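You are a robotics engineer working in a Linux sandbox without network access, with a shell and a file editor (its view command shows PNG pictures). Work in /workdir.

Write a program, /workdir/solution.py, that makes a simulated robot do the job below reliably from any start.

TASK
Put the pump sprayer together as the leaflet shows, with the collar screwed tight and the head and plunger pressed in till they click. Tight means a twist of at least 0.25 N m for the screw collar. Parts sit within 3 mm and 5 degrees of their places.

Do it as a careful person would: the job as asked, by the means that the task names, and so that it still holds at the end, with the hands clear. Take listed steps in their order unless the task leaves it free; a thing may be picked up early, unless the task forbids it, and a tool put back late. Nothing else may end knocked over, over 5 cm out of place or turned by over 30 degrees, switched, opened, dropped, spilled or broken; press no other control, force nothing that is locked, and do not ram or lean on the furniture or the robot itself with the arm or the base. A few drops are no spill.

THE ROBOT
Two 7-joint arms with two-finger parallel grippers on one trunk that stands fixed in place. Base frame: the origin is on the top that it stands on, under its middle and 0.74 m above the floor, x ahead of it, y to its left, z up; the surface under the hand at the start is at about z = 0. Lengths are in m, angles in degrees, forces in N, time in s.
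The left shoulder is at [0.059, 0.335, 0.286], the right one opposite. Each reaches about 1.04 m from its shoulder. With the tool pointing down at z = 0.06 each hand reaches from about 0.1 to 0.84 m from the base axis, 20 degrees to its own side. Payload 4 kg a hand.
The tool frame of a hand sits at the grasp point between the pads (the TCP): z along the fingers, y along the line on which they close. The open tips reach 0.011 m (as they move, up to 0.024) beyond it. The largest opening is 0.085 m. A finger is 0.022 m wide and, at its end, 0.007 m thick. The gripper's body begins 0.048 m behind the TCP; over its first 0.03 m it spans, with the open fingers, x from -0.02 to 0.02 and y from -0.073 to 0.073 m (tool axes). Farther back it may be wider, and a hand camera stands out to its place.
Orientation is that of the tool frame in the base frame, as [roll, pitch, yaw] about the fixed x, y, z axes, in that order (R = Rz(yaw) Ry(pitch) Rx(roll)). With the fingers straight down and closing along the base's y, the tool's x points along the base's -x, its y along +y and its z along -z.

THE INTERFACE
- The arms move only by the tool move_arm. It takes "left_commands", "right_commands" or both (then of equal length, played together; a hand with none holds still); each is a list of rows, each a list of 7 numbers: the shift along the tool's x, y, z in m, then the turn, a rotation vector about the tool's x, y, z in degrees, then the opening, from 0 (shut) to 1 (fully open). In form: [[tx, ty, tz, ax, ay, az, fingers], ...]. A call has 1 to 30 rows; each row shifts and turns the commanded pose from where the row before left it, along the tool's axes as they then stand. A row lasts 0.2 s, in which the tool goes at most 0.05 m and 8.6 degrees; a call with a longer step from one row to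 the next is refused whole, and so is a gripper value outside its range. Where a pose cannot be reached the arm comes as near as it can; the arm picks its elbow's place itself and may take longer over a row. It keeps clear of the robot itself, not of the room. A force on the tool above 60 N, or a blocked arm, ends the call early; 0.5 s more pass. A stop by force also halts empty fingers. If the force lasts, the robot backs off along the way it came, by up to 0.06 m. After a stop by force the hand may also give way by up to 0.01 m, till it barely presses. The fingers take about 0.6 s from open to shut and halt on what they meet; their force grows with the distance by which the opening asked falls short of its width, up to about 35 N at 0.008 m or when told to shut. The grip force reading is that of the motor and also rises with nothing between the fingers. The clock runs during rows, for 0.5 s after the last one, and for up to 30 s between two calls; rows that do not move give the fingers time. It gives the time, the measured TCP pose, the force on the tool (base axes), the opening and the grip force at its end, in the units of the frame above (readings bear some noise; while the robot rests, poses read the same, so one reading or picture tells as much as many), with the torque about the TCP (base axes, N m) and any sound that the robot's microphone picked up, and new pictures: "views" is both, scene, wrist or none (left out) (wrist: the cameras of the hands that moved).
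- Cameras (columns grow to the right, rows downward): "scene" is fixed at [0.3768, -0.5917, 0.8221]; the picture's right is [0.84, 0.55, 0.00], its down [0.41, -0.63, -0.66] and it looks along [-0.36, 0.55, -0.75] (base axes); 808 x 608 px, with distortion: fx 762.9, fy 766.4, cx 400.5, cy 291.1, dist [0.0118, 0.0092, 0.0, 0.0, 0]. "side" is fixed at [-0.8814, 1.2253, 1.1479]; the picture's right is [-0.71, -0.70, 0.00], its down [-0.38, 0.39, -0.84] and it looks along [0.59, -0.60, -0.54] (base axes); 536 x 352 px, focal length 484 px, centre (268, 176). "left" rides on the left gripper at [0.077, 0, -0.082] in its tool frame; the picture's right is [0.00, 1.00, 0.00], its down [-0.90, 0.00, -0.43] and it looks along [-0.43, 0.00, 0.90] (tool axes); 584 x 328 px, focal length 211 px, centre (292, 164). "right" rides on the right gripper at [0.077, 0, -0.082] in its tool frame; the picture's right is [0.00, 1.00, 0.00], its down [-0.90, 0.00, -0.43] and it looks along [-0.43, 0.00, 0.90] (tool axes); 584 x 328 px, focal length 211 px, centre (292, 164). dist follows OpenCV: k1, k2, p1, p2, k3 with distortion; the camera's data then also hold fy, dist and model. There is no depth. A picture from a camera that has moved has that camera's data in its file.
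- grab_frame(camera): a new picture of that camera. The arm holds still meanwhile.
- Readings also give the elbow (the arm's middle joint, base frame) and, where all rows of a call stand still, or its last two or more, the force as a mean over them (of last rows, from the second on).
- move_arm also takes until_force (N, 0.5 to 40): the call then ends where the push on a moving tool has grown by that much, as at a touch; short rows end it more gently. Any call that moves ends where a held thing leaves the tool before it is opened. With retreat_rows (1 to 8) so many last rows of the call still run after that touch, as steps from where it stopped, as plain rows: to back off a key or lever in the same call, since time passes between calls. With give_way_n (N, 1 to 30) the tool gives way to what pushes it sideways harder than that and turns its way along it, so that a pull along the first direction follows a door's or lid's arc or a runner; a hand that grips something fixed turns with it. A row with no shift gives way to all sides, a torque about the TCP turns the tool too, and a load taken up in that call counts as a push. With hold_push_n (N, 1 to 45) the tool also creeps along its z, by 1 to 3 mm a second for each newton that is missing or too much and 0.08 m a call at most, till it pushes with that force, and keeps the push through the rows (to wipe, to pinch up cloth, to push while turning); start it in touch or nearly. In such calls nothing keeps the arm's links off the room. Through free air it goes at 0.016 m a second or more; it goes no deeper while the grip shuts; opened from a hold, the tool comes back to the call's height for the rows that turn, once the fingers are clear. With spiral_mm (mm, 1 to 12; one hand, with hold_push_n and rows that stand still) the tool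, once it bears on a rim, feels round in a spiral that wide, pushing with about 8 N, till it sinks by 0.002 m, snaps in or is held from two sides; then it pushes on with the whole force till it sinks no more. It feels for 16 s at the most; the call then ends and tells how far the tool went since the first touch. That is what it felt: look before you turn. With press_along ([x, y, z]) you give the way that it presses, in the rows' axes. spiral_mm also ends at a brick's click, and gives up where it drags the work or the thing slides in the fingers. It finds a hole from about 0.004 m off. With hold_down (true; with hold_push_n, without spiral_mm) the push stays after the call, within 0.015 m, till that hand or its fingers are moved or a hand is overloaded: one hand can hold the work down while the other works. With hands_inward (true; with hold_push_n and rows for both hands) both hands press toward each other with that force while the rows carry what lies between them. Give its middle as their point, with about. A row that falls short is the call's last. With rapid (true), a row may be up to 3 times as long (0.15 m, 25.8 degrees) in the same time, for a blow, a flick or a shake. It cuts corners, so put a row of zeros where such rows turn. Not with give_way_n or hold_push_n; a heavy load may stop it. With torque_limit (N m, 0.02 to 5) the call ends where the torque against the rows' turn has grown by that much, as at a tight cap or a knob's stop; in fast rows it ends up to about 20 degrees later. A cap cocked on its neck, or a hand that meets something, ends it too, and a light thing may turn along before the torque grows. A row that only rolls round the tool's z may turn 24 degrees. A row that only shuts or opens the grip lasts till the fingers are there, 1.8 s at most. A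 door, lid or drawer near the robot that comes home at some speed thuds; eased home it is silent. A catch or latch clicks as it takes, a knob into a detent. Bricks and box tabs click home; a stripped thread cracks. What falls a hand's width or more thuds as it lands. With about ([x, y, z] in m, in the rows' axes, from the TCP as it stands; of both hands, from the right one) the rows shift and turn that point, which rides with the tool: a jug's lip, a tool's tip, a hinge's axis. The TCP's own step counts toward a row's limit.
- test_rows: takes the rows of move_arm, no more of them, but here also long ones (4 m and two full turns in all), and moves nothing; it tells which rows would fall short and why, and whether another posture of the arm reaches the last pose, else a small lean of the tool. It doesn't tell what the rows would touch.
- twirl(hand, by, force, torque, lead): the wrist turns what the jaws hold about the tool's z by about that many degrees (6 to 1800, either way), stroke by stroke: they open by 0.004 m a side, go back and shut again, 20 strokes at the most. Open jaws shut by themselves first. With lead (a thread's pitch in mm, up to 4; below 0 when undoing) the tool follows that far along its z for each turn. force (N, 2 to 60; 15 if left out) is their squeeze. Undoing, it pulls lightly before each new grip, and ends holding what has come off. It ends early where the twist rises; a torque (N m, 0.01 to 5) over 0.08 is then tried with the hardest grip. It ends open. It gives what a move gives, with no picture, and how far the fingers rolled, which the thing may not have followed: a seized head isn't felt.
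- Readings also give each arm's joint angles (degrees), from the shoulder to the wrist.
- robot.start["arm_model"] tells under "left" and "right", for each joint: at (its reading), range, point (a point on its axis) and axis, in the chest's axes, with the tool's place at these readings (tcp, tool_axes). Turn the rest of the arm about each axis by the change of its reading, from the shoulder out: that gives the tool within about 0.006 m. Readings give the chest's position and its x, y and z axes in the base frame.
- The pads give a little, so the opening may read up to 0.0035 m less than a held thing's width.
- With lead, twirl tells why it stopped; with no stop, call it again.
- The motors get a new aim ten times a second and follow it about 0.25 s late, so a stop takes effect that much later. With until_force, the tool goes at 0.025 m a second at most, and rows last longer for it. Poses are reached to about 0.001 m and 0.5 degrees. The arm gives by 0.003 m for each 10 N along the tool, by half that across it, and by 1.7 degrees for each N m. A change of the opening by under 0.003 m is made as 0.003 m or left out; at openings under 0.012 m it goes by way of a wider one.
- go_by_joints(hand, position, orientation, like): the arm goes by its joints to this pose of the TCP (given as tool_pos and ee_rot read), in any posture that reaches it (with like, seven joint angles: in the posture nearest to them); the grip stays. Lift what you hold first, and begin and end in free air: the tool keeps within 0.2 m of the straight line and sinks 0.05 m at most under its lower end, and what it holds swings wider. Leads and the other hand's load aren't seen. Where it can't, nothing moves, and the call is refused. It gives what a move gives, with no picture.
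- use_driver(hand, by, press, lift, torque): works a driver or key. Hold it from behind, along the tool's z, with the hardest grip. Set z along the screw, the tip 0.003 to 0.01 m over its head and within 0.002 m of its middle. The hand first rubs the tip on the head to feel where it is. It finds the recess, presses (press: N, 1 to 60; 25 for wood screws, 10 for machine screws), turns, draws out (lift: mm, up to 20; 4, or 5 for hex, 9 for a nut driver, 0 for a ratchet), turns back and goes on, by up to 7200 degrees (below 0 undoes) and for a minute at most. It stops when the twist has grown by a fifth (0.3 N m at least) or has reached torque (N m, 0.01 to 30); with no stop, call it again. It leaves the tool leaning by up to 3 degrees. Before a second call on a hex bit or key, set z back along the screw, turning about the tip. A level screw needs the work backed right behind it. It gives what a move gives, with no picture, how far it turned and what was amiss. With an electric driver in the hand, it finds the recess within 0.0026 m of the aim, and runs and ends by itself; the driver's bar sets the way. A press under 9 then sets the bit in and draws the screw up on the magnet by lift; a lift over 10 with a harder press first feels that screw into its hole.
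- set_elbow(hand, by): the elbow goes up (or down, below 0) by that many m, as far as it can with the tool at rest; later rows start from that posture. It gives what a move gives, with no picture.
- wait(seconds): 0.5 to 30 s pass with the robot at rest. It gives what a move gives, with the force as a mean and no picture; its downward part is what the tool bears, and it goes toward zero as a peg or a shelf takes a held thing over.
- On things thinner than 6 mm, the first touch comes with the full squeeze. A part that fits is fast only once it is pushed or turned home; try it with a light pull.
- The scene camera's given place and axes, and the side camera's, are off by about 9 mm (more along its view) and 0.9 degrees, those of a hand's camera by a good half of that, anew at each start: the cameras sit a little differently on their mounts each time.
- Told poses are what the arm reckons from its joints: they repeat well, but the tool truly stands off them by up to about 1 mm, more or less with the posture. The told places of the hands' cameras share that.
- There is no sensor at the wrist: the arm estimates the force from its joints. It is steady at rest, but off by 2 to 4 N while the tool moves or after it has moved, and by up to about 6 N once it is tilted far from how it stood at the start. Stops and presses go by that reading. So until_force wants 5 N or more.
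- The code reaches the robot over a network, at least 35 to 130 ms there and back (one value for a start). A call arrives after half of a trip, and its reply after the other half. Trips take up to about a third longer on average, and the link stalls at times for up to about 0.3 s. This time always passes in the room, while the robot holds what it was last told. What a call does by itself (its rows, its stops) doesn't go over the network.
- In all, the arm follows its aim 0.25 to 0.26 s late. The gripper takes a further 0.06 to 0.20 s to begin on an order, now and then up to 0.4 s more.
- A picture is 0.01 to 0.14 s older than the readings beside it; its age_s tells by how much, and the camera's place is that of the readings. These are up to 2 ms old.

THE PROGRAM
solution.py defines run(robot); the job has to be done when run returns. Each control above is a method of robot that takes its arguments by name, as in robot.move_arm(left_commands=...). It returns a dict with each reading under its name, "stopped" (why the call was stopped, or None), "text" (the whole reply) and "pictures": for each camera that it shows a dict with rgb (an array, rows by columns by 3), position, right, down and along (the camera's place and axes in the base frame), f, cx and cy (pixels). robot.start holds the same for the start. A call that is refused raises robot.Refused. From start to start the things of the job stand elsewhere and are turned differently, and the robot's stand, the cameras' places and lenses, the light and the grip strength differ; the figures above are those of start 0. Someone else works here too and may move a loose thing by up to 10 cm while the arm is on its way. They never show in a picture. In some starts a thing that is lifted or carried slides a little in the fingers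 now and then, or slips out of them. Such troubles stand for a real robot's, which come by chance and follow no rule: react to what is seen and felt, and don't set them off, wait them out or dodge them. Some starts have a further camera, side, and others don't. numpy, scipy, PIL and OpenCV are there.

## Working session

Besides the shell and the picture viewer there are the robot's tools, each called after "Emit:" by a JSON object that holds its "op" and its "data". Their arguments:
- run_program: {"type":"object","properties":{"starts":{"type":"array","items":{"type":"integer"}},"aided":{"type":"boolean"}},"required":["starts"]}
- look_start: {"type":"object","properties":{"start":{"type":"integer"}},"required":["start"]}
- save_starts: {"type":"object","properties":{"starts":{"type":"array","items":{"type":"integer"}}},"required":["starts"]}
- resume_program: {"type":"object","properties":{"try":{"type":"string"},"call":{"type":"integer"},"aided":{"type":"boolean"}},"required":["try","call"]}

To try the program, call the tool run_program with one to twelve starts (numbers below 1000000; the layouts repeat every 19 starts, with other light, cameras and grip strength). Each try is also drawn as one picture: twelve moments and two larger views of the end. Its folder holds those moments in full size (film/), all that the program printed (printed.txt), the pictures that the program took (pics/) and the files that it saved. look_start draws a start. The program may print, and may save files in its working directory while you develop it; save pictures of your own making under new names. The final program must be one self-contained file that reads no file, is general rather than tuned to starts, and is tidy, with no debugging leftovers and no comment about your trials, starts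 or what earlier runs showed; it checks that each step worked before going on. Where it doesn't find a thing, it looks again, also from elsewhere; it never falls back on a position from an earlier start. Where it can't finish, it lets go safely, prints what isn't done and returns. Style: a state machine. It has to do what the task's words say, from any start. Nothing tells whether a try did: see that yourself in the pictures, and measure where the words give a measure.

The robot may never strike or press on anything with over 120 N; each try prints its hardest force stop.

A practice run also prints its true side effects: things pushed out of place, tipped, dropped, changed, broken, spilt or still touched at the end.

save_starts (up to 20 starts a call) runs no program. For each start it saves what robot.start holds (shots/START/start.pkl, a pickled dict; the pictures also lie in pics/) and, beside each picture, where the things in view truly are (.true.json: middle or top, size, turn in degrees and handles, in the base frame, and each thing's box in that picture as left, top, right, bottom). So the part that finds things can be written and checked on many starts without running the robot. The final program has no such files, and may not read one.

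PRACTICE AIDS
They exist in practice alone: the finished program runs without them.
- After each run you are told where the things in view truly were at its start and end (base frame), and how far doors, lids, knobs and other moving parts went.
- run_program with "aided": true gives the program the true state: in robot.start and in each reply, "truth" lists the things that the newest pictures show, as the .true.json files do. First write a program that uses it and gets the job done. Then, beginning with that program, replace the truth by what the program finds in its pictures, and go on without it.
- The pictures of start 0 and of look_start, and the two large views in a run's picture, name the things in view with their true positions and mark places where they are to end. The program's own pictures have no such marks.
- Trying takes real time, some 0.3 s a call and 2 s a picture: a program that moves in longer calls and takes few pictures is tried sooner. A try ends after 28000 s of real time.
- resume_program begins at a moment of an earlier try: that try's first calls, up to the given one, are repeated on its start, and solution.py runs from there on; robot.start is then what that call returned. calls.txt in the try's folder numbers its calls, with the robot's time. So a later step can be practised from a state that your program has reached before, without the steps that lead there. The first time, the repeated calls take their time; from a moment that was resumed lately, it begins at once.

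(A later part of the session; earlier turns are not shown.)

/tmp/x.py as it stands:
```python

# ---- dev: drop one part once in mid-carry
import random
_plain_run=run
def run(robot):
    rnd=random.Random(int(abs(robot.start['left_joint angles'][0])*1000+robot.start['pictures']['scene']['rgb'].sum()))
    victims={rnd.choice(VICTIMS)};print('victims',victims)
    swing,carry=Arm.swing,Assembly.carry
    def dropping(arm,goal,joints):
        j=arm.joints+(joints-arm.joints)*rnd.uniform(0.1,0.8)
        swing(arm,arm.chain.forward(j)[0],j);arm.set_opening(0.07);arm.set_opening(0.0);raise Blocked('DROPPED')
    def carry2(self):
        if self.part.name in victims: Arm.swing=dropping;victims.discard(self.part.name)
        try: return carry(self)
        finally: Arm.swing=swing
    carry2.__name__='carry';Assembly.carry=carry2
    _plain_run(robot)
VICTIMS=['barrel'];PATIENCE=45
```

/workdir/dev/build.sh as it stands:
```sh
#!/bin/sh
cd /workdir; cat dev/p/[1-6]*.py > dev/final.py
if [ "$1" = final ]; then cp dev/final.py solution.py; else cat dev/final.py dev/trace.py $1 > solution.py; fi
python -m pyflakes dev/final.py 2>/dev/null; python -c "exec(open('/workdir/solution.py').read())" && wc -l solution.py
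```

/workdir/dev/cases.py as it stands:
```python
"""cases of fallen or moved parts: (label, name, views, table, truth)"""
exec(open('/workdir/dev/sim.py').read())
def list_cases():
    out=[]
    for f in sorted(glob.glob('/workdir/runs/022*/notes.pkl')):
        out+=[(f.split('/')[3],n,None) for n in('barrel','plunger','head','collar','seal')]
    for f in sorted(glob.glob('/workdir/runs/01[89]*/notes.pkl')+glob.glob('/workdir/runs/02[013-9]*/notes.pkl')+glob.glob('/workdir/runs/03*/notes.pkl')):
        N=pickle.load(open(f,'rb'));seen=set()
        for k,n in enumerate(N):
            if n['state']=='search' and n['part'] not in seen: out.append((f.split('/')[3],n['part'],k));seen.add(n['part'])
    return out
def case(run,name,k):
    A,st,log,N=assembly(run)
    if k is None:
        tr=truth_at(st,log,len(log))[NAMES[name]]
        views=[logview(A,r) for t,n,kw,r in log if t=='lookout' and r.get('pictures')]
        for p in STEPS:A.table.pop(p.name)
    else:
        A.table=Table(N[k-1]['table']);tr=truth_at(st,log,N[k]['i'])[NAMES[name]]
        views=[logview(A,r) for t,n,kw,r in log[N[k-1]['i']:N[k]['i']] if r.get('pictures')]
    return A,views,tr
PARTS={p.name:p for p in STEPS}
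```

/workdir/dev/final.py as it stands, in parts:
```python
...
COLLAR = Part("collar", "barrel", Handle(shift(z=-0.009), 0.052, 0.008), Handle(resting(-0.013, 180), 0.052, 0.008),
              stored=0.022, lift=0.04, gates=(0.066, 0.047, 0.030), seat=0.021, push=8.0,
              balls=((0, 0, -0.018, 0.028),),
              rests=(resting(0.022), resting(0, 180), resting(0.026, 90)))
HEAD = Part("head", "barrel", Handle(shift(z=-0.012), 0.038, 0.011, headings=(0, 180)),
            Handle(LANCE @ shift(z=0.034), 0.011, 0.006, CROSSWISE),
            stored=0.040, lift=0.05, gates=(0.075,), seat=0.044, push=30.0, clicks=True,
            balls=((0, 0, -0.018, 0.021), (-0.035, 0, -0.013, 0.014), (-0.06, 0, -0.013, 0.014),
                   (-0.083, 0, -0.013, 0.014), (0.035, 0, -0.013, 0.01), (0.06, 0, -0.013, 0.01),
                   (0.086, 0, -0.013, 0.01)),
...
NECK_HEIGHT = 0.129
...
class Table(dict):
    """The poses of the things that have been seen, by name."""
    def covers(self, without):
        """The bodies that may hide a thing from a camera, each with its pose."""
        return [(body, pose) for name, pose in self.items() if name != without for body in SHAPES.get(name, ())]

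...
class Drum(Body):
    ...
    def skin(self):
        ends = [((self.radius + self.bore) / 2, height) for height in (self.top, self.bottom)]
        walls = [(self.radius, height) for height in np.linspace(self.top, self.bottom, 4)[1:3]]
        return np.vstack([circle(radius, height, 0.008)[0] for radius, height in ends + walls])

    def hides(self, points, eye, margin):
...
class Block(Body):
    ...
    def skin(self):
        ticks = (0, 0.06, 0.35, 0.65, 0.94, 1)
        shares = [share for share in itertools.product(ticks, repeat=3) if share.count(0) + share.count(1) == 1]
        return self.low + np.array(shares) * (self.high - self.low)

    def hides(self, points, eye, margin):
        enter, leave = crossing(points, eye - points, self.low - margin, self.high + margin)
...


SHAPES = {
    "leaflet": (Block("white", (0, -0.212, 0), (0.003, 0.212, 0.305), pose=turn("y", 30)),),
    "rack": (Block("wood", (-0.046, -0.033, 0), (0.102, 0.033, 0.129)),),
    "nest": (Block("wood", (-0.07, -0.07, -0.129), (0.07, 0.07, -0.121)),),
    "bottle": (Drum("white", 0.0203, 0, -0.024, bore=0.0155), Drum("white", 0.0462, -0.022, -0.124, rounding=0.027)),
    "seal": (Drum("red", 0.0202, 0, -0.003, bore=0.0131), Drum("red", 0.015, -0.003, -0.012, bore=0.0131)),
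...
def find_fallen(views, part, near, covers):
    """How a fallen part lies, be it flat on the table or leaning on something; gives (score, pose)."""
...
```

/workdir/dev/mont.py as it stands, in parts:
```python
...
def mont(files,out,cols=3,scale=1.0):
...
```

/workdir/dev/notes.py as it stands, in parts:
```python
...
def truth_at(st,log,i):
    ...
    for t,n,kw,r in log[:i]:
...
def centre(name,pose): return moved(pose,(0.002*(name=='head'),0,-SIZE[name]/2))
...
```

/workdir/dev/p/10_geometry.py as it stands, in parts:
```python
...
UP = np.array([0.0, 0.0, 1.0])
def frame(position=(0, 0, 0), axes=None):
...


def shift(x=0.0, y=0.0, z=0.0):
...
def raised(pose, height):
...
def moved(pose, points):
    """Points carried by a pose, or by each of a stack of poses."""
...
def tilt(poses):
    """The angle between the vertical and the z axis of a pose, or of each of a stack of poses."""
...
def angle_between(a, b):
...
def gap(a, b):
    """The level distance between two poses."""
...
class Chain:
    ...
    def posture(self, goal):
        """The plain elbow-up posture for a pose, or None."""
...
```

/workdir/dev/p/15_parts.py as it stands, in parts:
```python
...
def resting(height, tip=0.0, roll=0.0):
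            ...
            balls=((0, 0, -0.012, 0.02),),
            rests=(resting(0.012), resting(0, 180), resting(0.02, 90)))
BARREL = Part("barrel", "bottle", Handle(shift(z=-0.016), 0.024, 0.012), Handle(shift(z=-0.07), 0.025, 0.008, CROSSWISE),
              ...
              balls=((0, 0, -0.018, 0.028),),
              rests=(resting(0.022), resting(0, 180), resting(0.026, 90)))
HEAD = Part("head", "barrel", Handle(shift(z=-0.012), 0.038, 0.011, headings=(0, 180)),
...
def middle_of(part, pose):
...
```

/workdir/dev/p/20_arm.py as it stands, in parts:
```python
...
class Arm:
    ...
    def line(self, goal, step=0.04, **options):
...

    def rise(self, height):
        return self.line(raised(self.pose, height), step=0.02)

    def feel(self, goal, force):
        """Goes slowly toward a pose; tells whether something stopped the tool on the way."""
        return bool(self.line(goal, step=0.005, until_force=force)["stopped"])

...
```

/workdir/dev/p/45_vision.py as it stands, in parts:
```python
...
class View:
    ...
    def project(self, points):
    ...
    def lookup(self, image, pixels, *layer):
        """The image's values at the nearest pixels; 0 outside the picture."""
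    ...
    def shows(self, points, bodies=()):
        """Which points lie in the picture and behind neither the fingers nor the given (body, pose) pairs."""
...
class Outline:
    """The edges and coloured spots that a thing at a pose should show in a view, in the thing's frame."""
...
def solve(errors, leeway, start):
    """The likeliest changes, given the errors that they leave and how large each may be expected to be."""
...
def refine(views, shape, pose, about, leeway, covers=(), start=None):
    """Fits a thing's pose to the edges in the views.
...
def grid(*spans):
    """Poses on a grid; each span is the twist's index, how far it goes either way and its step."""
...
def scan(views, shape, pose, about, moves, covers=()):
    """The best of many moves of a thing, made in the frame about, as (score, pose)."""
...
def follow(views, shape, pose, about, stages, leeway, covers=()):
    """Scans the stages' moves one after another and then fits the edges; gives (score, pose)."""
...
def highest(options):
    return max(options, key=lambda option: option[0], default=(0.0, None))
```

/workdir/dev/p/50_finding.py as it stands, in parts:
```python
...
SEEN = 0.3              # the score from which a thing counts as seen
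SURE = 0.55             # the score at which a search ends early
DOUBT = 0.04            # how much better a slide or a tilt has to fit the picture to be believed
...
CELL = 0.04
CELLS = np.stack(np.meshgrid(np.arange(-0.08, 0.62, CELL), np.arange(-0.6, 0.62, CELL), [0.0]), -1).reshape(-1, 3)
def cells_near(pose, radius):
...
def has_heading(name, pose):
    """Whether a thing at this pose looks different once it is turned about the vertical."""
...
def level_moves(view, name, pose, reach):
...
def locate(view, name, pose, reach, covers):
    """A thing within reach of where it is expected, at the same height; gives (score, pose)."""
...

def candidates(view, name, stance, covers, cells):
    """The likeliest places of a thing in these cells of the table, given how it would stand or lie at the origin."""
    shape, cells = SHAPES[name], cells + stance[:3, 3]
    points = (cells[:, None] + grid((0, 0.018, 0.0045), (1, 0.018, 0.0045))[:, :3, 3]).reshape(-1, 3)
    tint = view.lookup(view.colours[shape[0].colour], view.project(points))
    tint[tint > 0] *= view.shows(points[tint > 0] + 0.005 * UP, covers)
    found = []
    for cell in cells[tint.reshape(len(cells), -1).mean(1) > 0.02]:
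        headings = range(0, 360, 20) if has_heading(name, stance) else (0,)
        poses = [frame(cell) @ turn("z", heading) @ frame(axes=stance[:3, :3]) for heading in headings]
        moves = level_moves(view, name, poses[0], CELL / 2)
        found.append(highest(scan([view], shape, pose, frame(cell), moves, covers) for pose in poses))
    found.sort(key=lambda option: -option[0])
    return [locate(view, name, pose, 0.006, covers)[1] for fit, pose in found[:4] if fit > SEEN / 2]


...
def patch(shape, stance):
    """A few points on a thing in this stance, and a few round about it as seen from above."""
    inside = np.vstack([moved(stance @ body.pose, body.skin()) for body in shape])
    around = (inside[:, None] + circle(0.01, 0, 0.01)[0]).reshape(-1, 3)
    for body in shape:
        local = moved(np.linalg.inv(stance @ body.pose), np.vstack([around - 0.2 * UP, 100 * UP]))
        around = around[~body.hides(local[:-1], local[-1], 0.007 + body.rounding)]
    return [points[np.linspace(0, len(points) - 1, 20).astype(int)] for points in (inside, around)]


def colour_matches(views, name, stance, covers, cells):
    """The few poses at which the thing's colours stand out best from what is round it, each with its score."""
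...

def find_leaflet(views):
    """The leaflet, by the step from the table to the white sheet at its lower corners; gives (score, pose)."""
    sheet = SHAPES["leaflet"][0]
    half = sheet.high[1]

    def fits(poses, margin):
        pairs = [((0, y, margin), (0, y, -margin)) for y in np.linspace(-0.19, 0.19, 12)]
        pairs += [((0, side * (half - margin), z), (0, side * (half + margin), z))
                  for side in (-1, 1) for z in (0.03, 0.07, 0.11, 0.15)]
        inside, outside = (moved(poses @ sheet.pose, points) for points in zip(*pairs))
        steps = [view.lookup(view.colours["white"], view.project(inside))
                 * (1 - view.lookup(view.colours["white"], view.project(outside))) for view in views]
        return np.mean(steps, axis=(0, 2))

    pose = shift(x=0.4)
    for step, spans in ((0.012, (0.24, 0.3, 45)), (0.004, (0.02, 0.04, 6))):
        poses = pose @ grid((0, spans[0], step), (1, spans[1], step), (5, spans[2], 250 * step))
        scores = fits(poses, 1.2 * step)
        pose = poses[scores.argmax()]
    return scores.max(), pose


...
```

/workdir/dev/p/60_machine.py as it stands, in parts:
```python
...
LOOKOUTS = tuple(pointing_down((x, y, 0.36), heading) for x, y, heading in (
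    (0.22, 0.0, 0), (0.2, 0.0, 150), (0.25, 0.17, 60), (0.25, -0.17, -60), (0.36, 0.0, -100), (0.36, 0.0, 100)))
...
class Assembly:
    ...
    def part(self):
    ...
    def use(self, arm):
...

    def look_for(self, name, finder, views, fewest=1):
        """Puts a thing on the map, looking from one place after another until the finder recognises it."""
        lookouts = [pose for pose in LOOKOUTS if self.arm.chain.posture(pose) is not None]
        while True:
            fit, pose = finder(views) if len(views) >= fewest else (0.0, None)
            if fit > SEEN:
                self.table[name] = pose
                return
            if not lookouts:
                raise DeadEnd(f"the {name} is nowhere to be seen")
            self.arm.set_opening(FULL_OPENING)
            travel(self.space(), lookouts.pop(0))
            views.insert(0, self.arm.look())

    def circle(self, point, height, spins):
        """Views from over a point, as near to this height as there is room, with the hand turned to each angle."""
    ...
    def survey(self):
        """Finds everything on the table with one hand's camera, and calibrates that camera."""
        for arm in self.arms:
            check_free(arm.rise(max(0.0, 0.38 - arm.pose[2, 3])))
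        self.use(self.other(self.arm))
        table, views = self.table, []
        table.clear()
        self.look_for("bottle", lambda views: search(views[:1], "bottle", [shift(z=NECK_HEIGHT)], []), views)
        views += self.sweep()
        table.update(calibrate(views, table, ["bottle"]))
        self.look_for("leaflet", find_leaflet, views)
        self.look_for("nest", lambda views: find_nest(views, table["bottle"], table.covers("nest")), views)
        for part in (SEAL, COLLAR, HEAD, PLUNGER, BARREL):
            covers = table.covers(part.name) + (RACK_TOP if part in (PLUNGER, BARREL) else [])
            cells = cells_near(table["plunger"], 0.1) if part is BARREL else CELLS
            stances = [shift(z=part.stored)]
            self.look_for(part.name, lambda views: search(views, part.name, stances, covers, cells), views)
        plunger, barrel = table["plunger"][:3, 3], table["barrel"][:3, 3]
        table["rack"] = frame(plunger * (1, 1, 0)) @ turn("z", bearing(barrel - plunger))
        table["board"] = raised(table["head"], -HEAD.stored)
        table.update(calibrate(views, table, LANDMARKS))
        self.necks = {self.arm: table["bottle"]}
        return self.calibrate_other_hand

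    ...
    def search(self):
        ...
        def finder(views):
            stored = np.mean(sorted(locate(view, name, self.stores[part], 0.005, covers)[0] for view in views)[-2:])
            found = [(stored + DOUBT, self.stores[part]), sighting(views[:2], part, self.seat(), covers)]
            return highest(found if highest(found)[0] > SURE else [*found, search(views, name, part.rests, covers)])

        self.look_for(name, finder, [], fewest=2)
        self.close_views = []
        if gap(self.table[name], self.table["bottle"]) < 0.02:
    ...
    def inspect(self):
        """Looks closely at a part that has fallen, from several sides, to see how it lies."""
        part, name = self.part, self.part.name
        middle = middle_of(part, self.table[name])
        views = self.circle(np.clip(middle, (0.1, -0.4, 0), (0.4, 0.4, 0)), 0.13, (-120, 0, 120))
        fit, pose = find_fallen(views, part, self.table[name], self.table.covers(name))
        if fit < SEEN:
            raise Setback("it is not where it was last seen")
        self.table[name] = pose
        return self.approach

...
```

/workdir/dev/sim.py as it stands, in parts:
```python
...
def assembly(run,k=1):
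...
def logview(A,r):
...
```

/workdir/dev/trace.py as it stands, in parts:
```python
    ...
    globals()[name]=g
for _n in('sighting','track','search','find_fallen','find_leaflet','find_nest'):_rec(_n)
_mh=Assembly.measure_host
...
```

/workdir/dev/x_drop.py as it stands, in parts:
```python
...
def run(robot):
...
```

```bash
cd /workdir && export OMP_NUM_THREADS=1; sed -i 's/circle(0.01, 0, 0.01)\[0\]).reshape(-1, 3)/circle(0.012, 0, 0.01)[0]).reshape(-1, 3)/; s/local\[-1\], 0.007 + body.rounding)/local[-1], 0.005 + body.rounding)/' dev/p/50_finding.py; timeout 570 python dev/t_loose.py barrel,plunger,head,collar,seal 6
```

```text
2200 barrel t83 24s -> 0.55 e2 t83  rough 0.64/0.58 rest 0.55/0.24 lean 0.55/0.00
2201 barrel t84 23s -> 0.50 e1 t83  rough 0.73/0.63 rest 0.50/0.30 lean 0.47/0.26
2202 barrel t83 25s -> 0.55 e3 t83  rough 0.79/0.70 rest 0.55/0.31 lean 0.51/0.29
2203 barrel t83 21s -> 0.38 e1 t83  rough 0.75/0.58 rest 0.38/0.24 lean 0.36/0.25
2204 barrel t83 24s -> 0.26 e1423 t64  rough 0.00/0.55 rest 0.00/0.26 lean 0.00/0.21  <<<
2205 barrel t83 23s -> 0.51 e1 t83  rough 0.51/0.64 rest 0.51/0.27 lean 0.49/0.24
2206 barrel t87 21s -> 0.58 e4 t83  rough 0.68/0.60 rest 0.58/0.30 lean 0.54/0.28
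2207 barrel t84 25s -> 0.55 e0 t83  rough 0.69/0.66 rest 0.55/0.26 lean 0.52/0.00
1135 barrel t50 10s -> 0.54 e1 t51  rough 0.59/0.50 rest 0.47/0.21 lean 0.54/0.19
3201 barrel t83 10s -> 0.23 e259 t64  rough 0.00/0.53 rest 0.00/0.23 lean 0.00/0.21  <<<
3202 barrel t83 10s -> 0.28 e388 t36  rough 0.00/0.50 rest 0.00/0.15 lean 0.00/0.28  <<<
3203 barrel t83 10s -> 0.45 e2 t83  rough 0.80/0.63 rest 0.45/0.30 lean 0.41/0.24
3205 barrel t84 10s -> 0.55 e1 t83  rough 0.75/0.54 rest 0.55/0.37 lean 0.52/0.32
2200 plunger t85 23s -> 0.07 e550 t65  rough 0.00/1.00 rest 0.00/0.07 lean 0.00/0.04  <<<
2201 plunger t90 22s -> 0.06 e691 t102  rough 0.00/1.00 rest 0.00/0.06 lean 0.00/0.03  <<<
2202 plunger t0 22s -> 0.19 e657 t107  rough 0.00/1.00 rest 0.00/0.19 lean 0.00/0.19  <<<
2203 plunger t0 20s -> 0.06 e680 t85  rough 0.00/1.00 rest 0.00/0.06 lean 0.00/0.02  <<<
2204 plunger t50 21s -> 0.06 e600 t0  rough 0.00/1.00 rest 0.00/0.06 lean 0.00/0.03  <<<
2205 plunger t85 22s -> 0.09 e629 t102  rough 0.00/1.00 rest 0.00/0.09 lean 0.00/0.03  <<<
2206 plunger t85 21s -> 0.17 e813 t65  rough 0.00/1.00 rest 0.00/0.17 lean 0.00/0.08  <<<
2207 plunger t85 23s -> 0.07 e674 t47  rough 0.00/1.00 rest 0.00/0.07 lean 0.00/0.03  <<<
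2200 head t90 25s -> 0.13 e359 t0  rough 0.00/1.00 rest 0.00/0.13 lean 0.00/0.11  <<<
2201 head t56 25s -> 0.42 e7 t90  rough 1.00/1.00 rest 0.42/0.15 lean 0.39/0.10  <<<
2202 head t90 26s -> 0.16 e401 t0  rough 0.00/1.00 rest 0.00/0.16 lean 0.00/0.12  <<<
2203 head t90 25s -> 0.16 e392 t0  rough 0.00/0.99 rest 0.00/0.16 lean 0.00/0.09  <<<
2204 head t5 23s -> 0.15 e332 t0  rough 0.00/1.00 rest 0.00/0.15 lean 0.00/0.10  <<<
2205 head t4 25s -> 0.14 e352 t0  rough 0.00/1.00 rest 0.00/0.14 lean 0.00/0.12  <<<
2206 head t180 25s -> 0.14 e329 t0  rough 0.00/1.00 rest 0.00/0.14 lean 0.00/0.12  <<<
2207 head t90 26s -> 0.13 e385 t0  rough 0.00/1.00 rest 0.00/0.13 lean 0.00/0.12  <<<
2200 collar t0 10s -> 0.35 e205 t87  rough 0.00/0.67 rest 0.00/0.30 lean 0.00/0.35  <<<
2201 collar t90 8s -> 0.40 e2544 t90  rough 0.00/0.70 rest 0.00/0.40 lean 0.00/0.34  <<<
2202 collar t180 9s -> 0.28 e181 t90  rough 0.00/0.63 rest 0.00/0.28 lean 0.00/0.16  <<<
2203 collar t0 9s -> 0.51 e1 t180  rough 0.36/0.67 rest 0.51/0.23 lean 0.49/0.21  <<<
2204 collar t0 9s -> 0.54 e338 t87  rough 0.00/0.68 rest 0.00/0.51 lean 0.00/0.54  <<<
2205 collar t0 10s -> 0.44 e302 t90  rough 0.00/0.66 rest 0.00/0.44 lean 0.00/0.41  <<<
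2206 collar t0 10s -> 0.41 e256 t176  rough 0.00/0.67 rest 0.00/0.29 lean 0.00/0.41  <<<
2207 collar t0 9s -> 0.31 e151 t85  rough 0.00/0.65 rest 0.00/0.29 lean 0.00/0.31  <<<
8104 collar t0 4s -> 0.35 e247 t90  rough 0.00/0.66 rest 0.00/0.35 lean 0.00/0.28  <<<
930 collar t0 4s -> 0.28 e269 t90  rough 0.00/0.55 rest 0.00/0.28 lean 0.00/0.23  <<<
0120 collar t0 4s -> 0.21 e273 t75  rough 0.00/0.46 rest 0.00/0.15 lean 0.00/0.21  <<<
1140 collar t0 4s -> 0.66 e1 t0  rough 0.32/0.47 rest 0.66/0.22 lean 0.61/0.11
1141 collar t0 4s -> 0.27 e305 t90  rough 0.00/0.57 rest 0.00/0.27 lean 0.00/0.16  <<<
2200 seal t0 4s -> 0.60 e1 t0  rough 0.26/0.40 rest 0.60/0.11 lean 0.60/0.08
2201 seal t0 4s -> 0.78 e0 t0  rough 0.82/0.23 rest 0.78/0.00 lean 0.76/0.00
2202 seal t180 5s -> 0.42 e2 t180  rough 0.75/0.25 rest 0.42/0.00 lean 0.37/0.00
2203 seal t0 5s -> 0.79 e0 t0  rough 1.00/0.00 rest 0.79/0.00 lean 0.75/0.00
2204 seal t180 6s -> 0.64 e2 t180  rough 0.77/0.23 rest 0.64/0.00 lean 0.61/0.00
2205 seal t180 5s -> 0.68 e1 t180  rough 0.85/0.25 rest 0.68/0.00 lean 0.65/0.00
2206 seal t0 5s -> 0.87 e1 t0  rough 0.82/0.00 rest 0.87/0.00 lean 0.83/0.00
2207 seal t90 5s -> 0.17 e451 t92  rough 0.00/0.42 rest 0.00/0.14 lean 0.00/0.17  <<<
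8108 seal t0 1s -> 0.70 e4 t180  rough 0.37/0.00 rest 0.70/0.00 lean 0.54/0.00  <<<
9111 seal t0 2s -> 0.64 e4 t180  rough 0.36/0.00 rest 0.64/0.00 lean 0.50/0.00  <<<
0121 seal t0 3s -> 0.79 e3 t180  rough 0.76/0.00 rest 0.79/0.00 lean 0.78/0.00  <<<
0124 seal t0 3s -> 0.83 e6 t173  rough 0.84/0.00 rest 0.82/0.00 lean 0.83/0.00  <<<
0126 seal t0 3s -> 0.76 e2 t180  rough 0.88/0.00 rest 0.76/0.00 lean 0.73/0.00  <<<
0129 seal t0 3s -> 0.81 e1 t180  rough 0.90/0.00 rest 0.81/0.00 lean 0.79/0.00  <<<
1135 seal t0 1s -> 0.65 e1 t0  rough 0.29/0.00 rest 0.65/0.00 lean 0.59/0.00
3201 seal t0 2s -> 0.66 e10 t170  rough 0.34/0.00 rest 0.63/0.00 lean 0.59/0.00  <<<
3203 seal t0 2s -> 0.68 e2 t0  rough 0.57/0.00 rest 0.68/0.00 lean 0.63/0.00
```

```bash
cd /workdir && export OMP_NUM_THREADS=1; cat > /tmp/a.py <<'E'
exec(open('/workdir/dev/cases.py').read())
ims=[]
for c in [('022_start200','collar',None),('022_start204','collar',None),('018_start104','collar',14),('020_start120','collar',17)]:
    A,views,tr=case(*c);name=c[1];print(c,tr['centre'])
    print([(round(f,2),p[:2,3].round(2).tolist()) for f,p in colour_matches(views[:2],name,COLLAR.rests[0],A.table.covers(name),CELLS)])
    for v in views[:2]:ims.append(np.dstack([v.colours['dark'],v.colours['grey'],v.colours['dark']]).__mul__(255).astype(np.uint8))
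mont(ims,'/workdir/v/a.png',2)
E
python /tmp/a.py
```

```text
('022_start200', 'collar', None) [0.151, -0.166, 0.011]
[(np.float64(0.38), [0.3, -0.05]), (np.float64(0.37), [0.12, -0.04]), (np.float64(0.35), [0.13, 0.02])]
('022_start204', 'collar', None) [0.159, -0.125, 0.011]
[(np.float64(0.49), [0.27, -0.1]), (np.float64(0.41), [0.29, 0.18]), (np.float64(0.4), [0.29, 0.09])]
('018_start104', 'collar', 14) [0.071, -0.117, 0.011]
[(np.float64(0.31), [0.24, -0.04]), (np.float64(0.31), [0.28, -0.07]), (np.float64(0.29), [0.25, 0.04])]
('020_start120', 'collar', 17) [0.071, -0.061, 0.011]
[(np.float64(0.37), [0.34, 0.14]), (np.float64(0.35), [0.25, 0.06]), (np.float64(0.34), [0.26, -0.05])]
```

View /workdir/v/a.png

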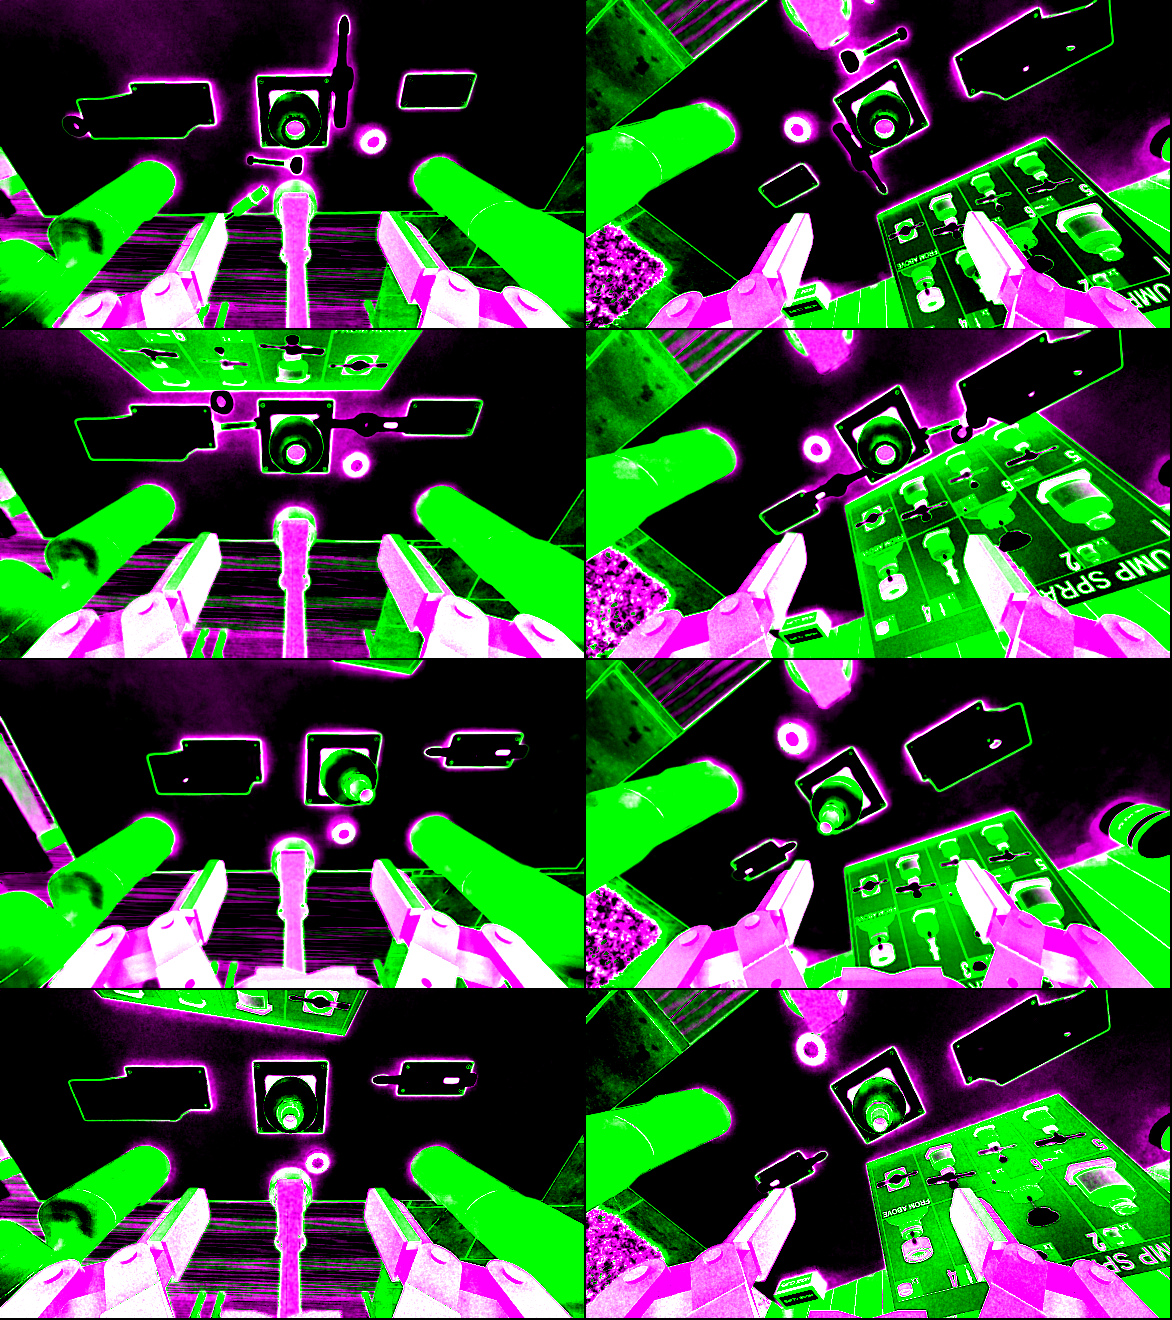

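```bash
cd /workdir && export OMP_NUM_THREADS=1; python - <<'E'
def sub(f,a,b,n=1):
    s=open(f).read();assert s.count(a)>=1,(f,a);open(f,'w').write(s.replace(a,b,n))
f='dev/p/50_finding.py'
s=open(f).read();a=s.index('def candidates');b=s.index('def find_leaflet')
s=s[:a]+'''def colour_matches(view, shape, stance, cells):
    """For the cells where a thing's colours stand out best from what is round it, the pose at which they do."""
    skins = [moved(stance @ body.pose, body.skin()) for body in shape]
    around = (np.vstack(skins)[:, None] + circle(0.012, 0, 0.01)[0]).reshape(-1, 3)
    for body in shape:
        local = moved(np.linalg.inv(stance @ body.pose), np.vstack([around - 0.2 * UP, 100 * UP]))
        around = around[~body.hides(local[:-1], local[-1], 0.005 + body.rounding)]

    def tint(colour, poses, points, count):
        sample = points[np.linspace(0, len(points) - 1, count).astype(int)]
        return view.lookup(view.colours[colour], view.project(moved(poses, sample))).mean(1)

    found, moves = [], grid((0, 0.016, 0.008), (1, 0.016, 0.008), (5, 180, 7.5))
    for poses in (frame(cell) @ moves for cell in cells):
        own = np.mean([tint(body.colour, poses, skin, 7) for body, skin in zip(shape, skins)], axis=0)
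        scores = own * (1 - tint(shape[0].colour, poses, around, 20)) ** 2
        found.append((scores.max(), poses[scores.argmax()] @ stance))
    return best_few(found, 10)


def candidates(view, name, stance, covers, cells):
    """The likeliest places of a thing in these cells of the table, given how it would stand or lie at the origin."""
    shape = SHAPES[name]
    points = (cells[:, None] + (grid((0, 0.018, 0.0045), (1, 0.018, 0.0045)) @ stance)[:, :3, 3]).reshape(-1, 3)
    tint = view.lookup(view.colours[shape[0].colour], view.project(points))
    tint[tint > 0] *= view.shows(points[tint > 0] + 0.005 * UP, covers)
    cells = cells[tint.reshape(len(cells), -1).mean(1) > 0.02]
    turning = has_heading(name, stance)
    poses = colour_matches(view, shape, stance, cells) if turning else [frame(cell) @ stance for cell in cells]
    found = [scan([view], shape, pose, frame(pose[:3, 3]), level_moves(view, name, pose, CELL / 2), covers)
             for pose in poses]
    return [locate(view, name, pose, 0.006, covers)[1] for pose in best_few(found, 4, SEEN / 2)]


def search(views, name, height, covers, cells=CELLS):
    """An upright thing with its top at this height, judged by the two views that show it best; gives (score, pose)."""
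    found = []
    for view in views:
        for pose in candidates(view, name, shift(z=height), covers, cells):
            fits = sorted(locate(other, name, pose, 0.003, covers)[0] for other in views)
            found.append((np.mean(fits[-2:]), pose))
        if highest(found)[0] > SURE:
            break
    return highest(found)


def evidence(views, shape, pose, covers):
    """A thing's score in all the views together; it stays low for one that would be mostly hidden."""
    outlines = [Outline(view, shape, pose, covers) for view in views]
    weights = np.array([outline.share ** 2 for outline in outlines])
    return weights @ [outline.scores(pose[None])[0] for outline in outlines] / (weights.sum() + 0.1)


def find_loose(views, part, covers, cells, enough):
    """A part that stands, lies or leans in these cells; gives (score, pose) as soon as a score is enough."""
    shape, found = SHAPES[part.name], []
    for stance in part.rests:
        level = (0.003, 0.003, 0, 0, 0, 3 * has_heading(part.name, stance))
        rough = [(evidence(views, shape, pose, covers), pose)
                 for view in views for pose in candidates(view, part.name, stance, covers, cells)]
        for pose in best_few(rough, 2):
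            pose = refine(views, shape, pose, frame(middle_of(part, pose)), level, covers)
            found.append((evidence(views, shape, pose, covers) + DOUBT, pose))
        if highest(found)[0] > enough:
            return highest(found)
    stages = [grid(*[(axis, 0.01, 0.002) for axis in (0, 1, 2)]), grid(*[(axis, 12, 3) for axis in (3, 4, 5)])]
    for pose in best_few(found, 3):
        for _ in range(2):
            pose = follow(views, shape, pose, frame(middle_of(part, pose)), stages, [0.01] * 3 + [10] * 3, covers)[1]
        found.append((evidence(views, shape, pose, covers), pose))
    DBG[:]=found
    return highest(found)
DBG=[]

'''+s[b:]
open(f,'w').write(s)
sub('dev/p/45_vision.py','''    return max(options, key=lambda option: option[0], default=(0.0, None))
''','''    return max(options, key=lambda option: option[0], default=(0.0, None))


def best_few(options, count, least=0.0):
    """The poses of the best among (score, pose) pairs."""
    return [pose for fit, pose in sorted(options, key=lambda option: -option[0])[:count] if fit > least]
''')
p='dev/p/15_parts.py'
sub(p,"rests=(resting(0.012), resting(0, 180), resting(0.02, 90)))","rests=(resting(0.012), resting(0, 180)))")
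sub(p,"rests=(resting(0.022), resting(0, 180), resting(0.026, 90)))","rests=(resting(0.022), resting(0, 180)))")
E
cat > dev/t_loose.py <<'E'
exec(open('/workdir/dev/cases.py').read())
NV=int(sys.argv[2]) if len(sys.argv)>2 else 2
def job(c):
    A,views,tr=case(*c);name=c[1]
    if tr['centre'][2]>0.08:return
    DBG.clear()
    t=time.process_time();fit,pose=find_loose(views[:NV],PARTS[name],A.table.covers(name),CELLS,SURE);t=time.process_time()-t
    if pose is None:return f'{c} none'
    err=lambda p:np.linalg.norm(centre(name,p)-tr['centre'])*1e3
    f=lambda L,k:'%.2f/%.2f'%(max([x[0] for x in L if err(x[1])<k]+[0]),max([x[0] for x in L if err(x[1])>=max(k,40)]+[0]))
    return f"{c[0][2:3]}{c[0][9:]} {name} t{tr['tilt']} {t:.0f}s -> {fit:.2f} e{err(pose):.0f} t{tilt(pose):.0f}  {f(DBG,10) if DBG else ''}"+('  <<<' if err(pose)>6 or abs(tilt(pose)-tr['tilt'])>8 else '')
if __name__=='__main__':
    with Pool(2) as P:
        for o in P.imap(job,[c for n in sys.argv[1].split(',') for c in list_cases() if c[1]==n]):
            if o:print(o,flush=True)
E
timeout 570 python dev/t_loose.py barrel,plunger,head,collar,seal 2
```

```text
2200 barrel t83 15s -> 0.51 e3 t83  0.51/0.38
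2201 barrel t84 17s -> 0.48 e0 t83  0.48/0.25
2202 barrel t83 4s -> 0.64 e2 t83  
2203 barrel t83 16s -> 0.44 e3 t83  0.44/0.30
2204 barrel t83 16s -> 0.37 e1682 t49  0.00/0.37  <<<
2205 barrel t83 16s -> 0.44 e7 t78  0.44/0.37  <<<
2206 barrel t87 3s -> 0.58 e4 t83  
2207 barrel t84 17s -> 0.55 e2 t83  0.55/0.38
1135 barrel t50 18s -> 0.61 e1 t51  0.61/0.40
3201 barrel t83 17s -> 0.48 e12 t91  0.42/0.38  <<<
3202 barrel t83 18s -> 0.49 e285 t83  0.00/0.49  <<<
3203 barrel t83 18s -> 0.51 e2 t83  0.51/0.33
3205 barrel t84 4s -> 0.60 e1 t83  
2200 plunger t85 5s -> 0.50 e0 t85  0.50/0.14
2201 plunger t90 6s -> 0.49 e6 t91  0.49/0.30
2202 plunger t0 1s -> 0.67 e1 t0  
2203 plunger t0 2s -> 0.69 e0 t0  
2204 plunger t50 6s -> 0.54 e5 t47  0.54/0.00
2205 plunger t85 1s -> 0.56 e1 t85  
2206 plunger t85 4s -> 0.45 e3 t85  0.45/0.21
2207 plunger t85 1s -> 0.55 e1 t85  
2200 head t90 4s -> 0.64 e2 t90  
2201 head t56 10s -> 0.49 e6 t155  0.49/0.00  <<<
2202 head t90 4s -> 0.69 e1 t90  
2203 head t90 4s -> 0.65 e2 t90  
2204 head t5 2s -> 0.62 e13 t0    <<<
2205 head t4 2s -> 0.72 e2 t0  
2206 head t180 9s -> 0.76 e1 t180  
2207 head t90 9s -> 0.55 e5 t173  0.55/0.00  <<<
2200 collar t0 2s -> 0.79 e1 t0  
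2201 collar t90 6s -> 0.29 e2788 t0  0.00/0.29  <<<
2202 collar t180 3s -> 0.63 e7 t0    <<<
2203 collar t0 2s -> 0.73 e1 t0  
2204 collar t0 2s -> 0.71 e1 t0  
2205 collar t0 3s -> 0.72 e2 t0  
2206 collar t0 3s -> 0.71 e1 t0  
2207 collar t0 3s -> 0.64 e1 t0  
8104 collar t0 4s -> 0.74 e1 t0  
930 collar t0 4s -> 0.76 e1 t0  
0120 collar t0 4s -> 0.72 e0 t0  
1140 collar t0 4s -> 0.76 e1 t0  
1141 collar t0 4s -> 0.80 e1 t0  
2200 seal t0 0s -> 0.77 e1 t0  
2201 seal t0 0s -> 0.78 e1 t0  
2202 seal t180 2s -> 0.41 e1 t0  0.41/0.00  <<<
2203 seal t0 0s -> 0.90 e0 t0  
2204 seal t180 1s -> 0.55 e2 t180  
2205 seal t180 1s -> 0.56 e1 t0    <<<
2206 seal t0 0s -> 0.90 e1 t0  
('022_start207', 'seal', None) none
8108 seal t0 0s -> 0.71 e1 t0  
9111 seal t0 0s -> 0.71 e2 t0  
0121 seal t0 0s -> 0.90 e2 t0  
0124 seal t0 1s -> 0.89 e2 t0  
0126 seal t0 1s -> 0.85 e1 t0  
0129 seal t0 0s -> 0.86 e1 t0  
1135 seal t0 0s -> 0.78 e1 t0  
3201 seal t0 0s -> 0.77 e1 t0  
3203 seal t0 1s -> 0.81 e2 t0  
```

```bash
cd /workdir && export OMP_NUM_THREADS=1; python - <<'E'
def sub(f,a,b,n=1):
    s=open(f).read();assert s.count(a)>=1,(f,a);open(f,'w').write(s.replace(a,b,n))
m='dev/p/60_machine.py'
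sub(m,'''    def look_for(self, name, finder, views, fewest=1):
        """Puts a thing on the map, looking from one place after another until the finder recognises it."""
        lookouts = [pose for pose in LOOKOUTS if self.arm.chain.posture(pose) is not None]
        while True:
            fit, pose = finder(views) if len(views) >= fewest else (0.0, None)
            if fit > SEEN:
''','''    def look_for(self, name, finder, views, fewest=1, enough=SEEN):
        """Puts a thing on the map, looking from one place after another until the finder's score is enough."""
        lookouts = [pose for pose in LOOKOUTS if self.arm.chain.posture(pose) is not None]
        while True:
            fit, pose = finder(views) if len(views) >= fewest else (0.0, None)
            if fit > (enough if lookouts else SEEN):
''')
sub(m,'search(views[:1], "bottle", [shift(z=NECK_HEIGHT)], [])','search(views[:1], "bottle", NECK_HEIGHT, [])')
sub(m,'''            stances = [shift(z=part.stored)]
            self.look_for(part.name, lambda views: search(views, part.name, stances, covers, cells), views)
''','''            self.look_for(part.name, lambda views: search(views, part.name, part.stored, covers, cells), views)
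''')
sub(m,'''            return highest(found if highest(found)[0] > SURE else [*found, search(views, name, part.rests, covers)])

        self.look_for(name, finder, [], fewest=2)
''','''            if highest(found)[0] < SURE:
                found.append(find_loose(views, part, covers, CELLS, SURE))
            return highest(found)

        self.look_for(name, finder, [], fewest=2, enough=SURE)
''')
sub(m,'''        views = self.circle(np.clip(middle, (0.1, -0.4, 0), (0.4, 0.4, 0)), 0.13, (-120, 0, 120))
        fit, pose = find_fallen(views, part, self.table[name], self.table.covers(name))
''','''        self.use(min(self.arms, key=lambda arm: math.dist(arm.chain.shoulder, middle) + 0.2 * (arm is not self.arm)))
        views = self.circle(np.clip(middle, (0.1, -0.4, 0), (0.4, 0.4, 0)), 0.13, (-120, 0, 120))
        fit, pose = find_loose(views, part, self.table.covers(name), cells_near(frame(middle), 0.13), 1.0)
''')
sub('dev/p/20_arm.py','''    def rise(self, height):
        return self.line(raised(self.pose, height), step=0.02)
''','''    def rise(self, height):
        """Goes straight up by so much, or as far as the arm reaches."""
        goals = (raised(self.pose, up) for up in np.arange(height, 0, -0.02))
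        goal = next((pose for pose in goals if self.chain.solve(pose, self.joints) is not None), self.pose)
        return self.line(goal, step=0.02)
''')
sub('dev/trace.py',"'find_fallen'","'find_loose'")
E
timeout 570 python dev/t_loose.py barrel,plunger,head 6; cat dev/t_search.py dev/offline.py | head -80
```

```text
2200 barrel t83 11s -> 0.58 e2 t83  
2201 barrel t84 52s -> 0.53 e1 t83  0.53/0.44
2202 barrel t83 11s -> 0.57 e3 t83  
2203 barrel t83 51s -> 0.43 e2 t83  0.43/0.31
2204 barrel t83 50s -> 0.43 e1451 t83  0.00/0.43  <<<
2205 barrel t83 11s -> 0.57 e1 t83  
2206 barrel t87 11s -> 0.63 e4 t83  
2207 barrel t84 12s -> 0.58 e1 t83  
1135 barrel t50 22s -> 0.61 e1 t51  0.61/0.40
3201 barrel t83 21s -> 0.48 e12 t91  0.42/0.38  <<<
3202 barrel t83 20s -> 0.49 e285 t83  0.00/0.49  <<<
3203 barrel t83 20s -> 0.51 e2 t83  0.51/0.33
3205 barrel t84 4s -> 0.60 e1 t83  
2200 plunger t85 3s -> 0.60 e0 t85  
2201 plunger t90 24s -> 0.51 e2 t93  0.51/0.46
2202 plunger t0 6s -> 0.74 e1 t0  
2203 plunger t0 6s -> 0.76 e0 t0  
2204 plunger t50 19s -> 0.48 e2 t51  0.48/0.00
2205 plunger t85 4s -> 0.57 e1 t85  
2206 plunger t85 3s -> 0.57 e2 t85  
2207 plunger t85 4s -> 0.67 e1 t85  
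2200 head t90 15s -> 0.59 e2 t90  
2201 head t56 37s -> 0.51 e5 t161  0.51/0.00  <<<
2202 head t90 15s -> 0.62 e1 t90  
2203 head t90 14s -> 0.58 e1 t90  
2204 head t5 6s -> 0.56 e13 t0    <<<
2205 head t4 7s -> 0.71 e3 t0  
2206 head t180 31s -> 0.76 e1 t180  
2207 head t90 29s -> 0.57 e5 t174  0.57/0.00  <<<
exec(open('/workdir/dev/data.py').read())
def one(run):
    S=shots(run,('overview','cal'),'right')[:7];V=[view(s) for s in S];s=S[0];o=[];t0=time.time()
    T=Table();f,T['bottle']=search(V[:1],'bottle',[shift(z=0.129)],[]);o.append('bot %.2f'%f)
    T.update(calibrate(V,T,['bottle']))
    f,T['leaflet']=find_leaflet(V);e=twist_of(np.linalg.inv(tp(s,'leaflet'))@T['leaflet'])
    o.append('leaf %.2f %2.0f %2.0f %2.0f'%(f,e[0]*1e3,e[1]*1e3,e[5]))
    f,T['nest']=find_nest(V,T['bottle'],T.covers('nest'));o.append('nest %.2f %4.1f'%(f,bearing(T['nest'][:3,0])-90))
    F={}
    for p in STEPS[::-1]:
        n=p.name;F[n],T[n]=search(V,n,[shift(z=p.stored)],T.covers(n)+(shelf(0.129) if p.stored>0.13 else []),CELLS if p is not BARREL else CELLS[np.linalg.norm(CELLS[:,:2]-T['plunger'][:2,3],axis=1)<0.1])
    T['rack']=frame(T['plunger'][:3,3]*(1,1,0))@turn('z',bearing(T['barrel'][:3,3]-T['plunger'][:3,3]))
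    names=['bottle']+[p.name for p in STEPS];T.update(calibrate(V,T,names))
    for n in names:o.append('%s %.2f %4.1f'%(n[:3],F.get(n,0),gap(T[n],tp(s,n))*1e3))
    X=np.array([[0,0,0.02,1]]).T;d=(REF[run,'right']@np.linalg.inv(s.cam.mount)@X-X)[:3,0]*1e3
    return run[9:].ljust(3)+'|'.join(o)+' %s t%.0f'%(d.round(1),time.time()-t0)
if __name__=='__main__':
    for r in Pool(2).imap(one,RUNS[::2]):print(r)
import glob,pickle,json,time,sys
for f in sorted(glob.glob('/workdir/dev/p/[1-4]*.py'))+['/workdir/dev/truth.py']:exec(open(f).read())
np.set_printoptions(precision=4,suppress=True,linewidth=200)
def layout(s):
    st=pickle.load(open(f'/workdir/shots/{s}/start.pkl','rb'))
    th={t['name']:t for f in glob.glob(f'/workdir/shots/{s}/pics/*.true.json') for t in json.load(open(f))['things']}
    class R_: start=st
    link=Link(R_);return true_table(th.values()),[Arm(link,h) for h in('left','right')]
```

```bash
cd /workdir && export OMP_NUM_THREADS=1; cat > dev/t_survey.py <<'E'
exec(open('/workdir/dev/sim.py').read())
def job(run):
    A,st,log,N=assembly(run);V=[logview(A,r) for t,n,kw,r in log[:N[0]['i']] if r.get('pictures')];T=truth_at(st,log,N[0]['i']);o=[]
    table=Table({k:A.table[k] for k in('bottle','leaflet','nest','seal','collar')})
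    t=time.process_time();f,p=search(V,'head',HEAD.stored,table.covers('head'))
    return run[4:]+' %.2f %.1f %.1f %.0fs'%(f,gap(p,N[0]['table']['head'])*1e3,angle_between(p,N[0]['table']['head']),time.process_time()-t)
if __name__=='__main__':
    with Pool(2) as P:
        print(' | '.join(P.map(job,sorted(f.split('/')[3] for f in glob.glob('/workdir/runs/02[01]*/notes.pkl')+glob.glob('/workdir/runs/01[89]*/notes.pkl')))))
E
timeout 570 python dev/t_survey.py; cp dev/x_drop.py /tmp/x.py; echo "VICTIMS=['barrel'];PATIENCE=45" >> /tmp/x.py; dev/build.sh /tmp/x.py
```

```text
start100 0.79 2.1 0.3 3s | start101 0.76 0.8 0.2 2s | start102 0.75 0.4 0.1 3s | start104 0.77 0.5 0.3 2s | start105 0.73 0.6 0.6 3s | start106 0.78 0.2 0.2 3s | start107 0.75 0.1 0.1 2s | start108 0.75 0.3 0.2 3s | start109 0.71 0.4 0.1 2s | start110 0.73 0.4 0.5 2s | start111 0.79 0.3 0.2 2s | start112 0.76 0.5 0.4 3s | start106 0.77 0.4 0.1 1s | start111 0.79 0.2 0.1 2s | start113 0.78 2.0 0.1 2s | start114 0.73 0.3 0.4 2s | start115 0.76 0.6 0.1 2s | start116 0.78 0.5 0.5 2s | start117 0.74 0.7 0.2 2s | start118 0.76 0.5 0.5 2s | start15 0.79 0.4 0.4 2s | start26 0.76 0.7 0.2 2s | start30 0.78 0.3 0.3 3s | start49 0.76 0.7 1.0 2s | start119 0.76 0.4 0.3 2s | start120 0.76 0.4 0.1 2s | start121 0.76 5.5 5.9 3s | start122 0.73 0.3 0.7 2s | start123 0.76 0.2 0.1 2s | start124 0.73 0.2 0.0 2s | start125 0.75 0.3 0.2 2s | start126 0.77 1.0 0.7 2s | start127 0.75 0.4 0.0 2s | start128 0.77 2.5 0.4 2s | start129 0.77 0.3 0.1 2s | start130 0.77 0.6 0.3 2s | start131 0.78 0.4 0.1 2s | start132 0.78 0.6 0.2 2s | start133 0.76 0.4 0.3 2s | start134 0.77 0.3 0.7 3s | start135 0.75 0.2 0.3 2s | start136 0.79 0.1 0.4 2s | start137 0.78 0.3 0.2 2s | start138 0.78 0.1 0.0 3s | start139 0.76 7.0 0.4 3s | start140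 0.79 1.0 0.5 3s | start141 0.77 0.7 0.0 2s | start142 0.73 0.4 0.3 2s
1687 solution.py
```

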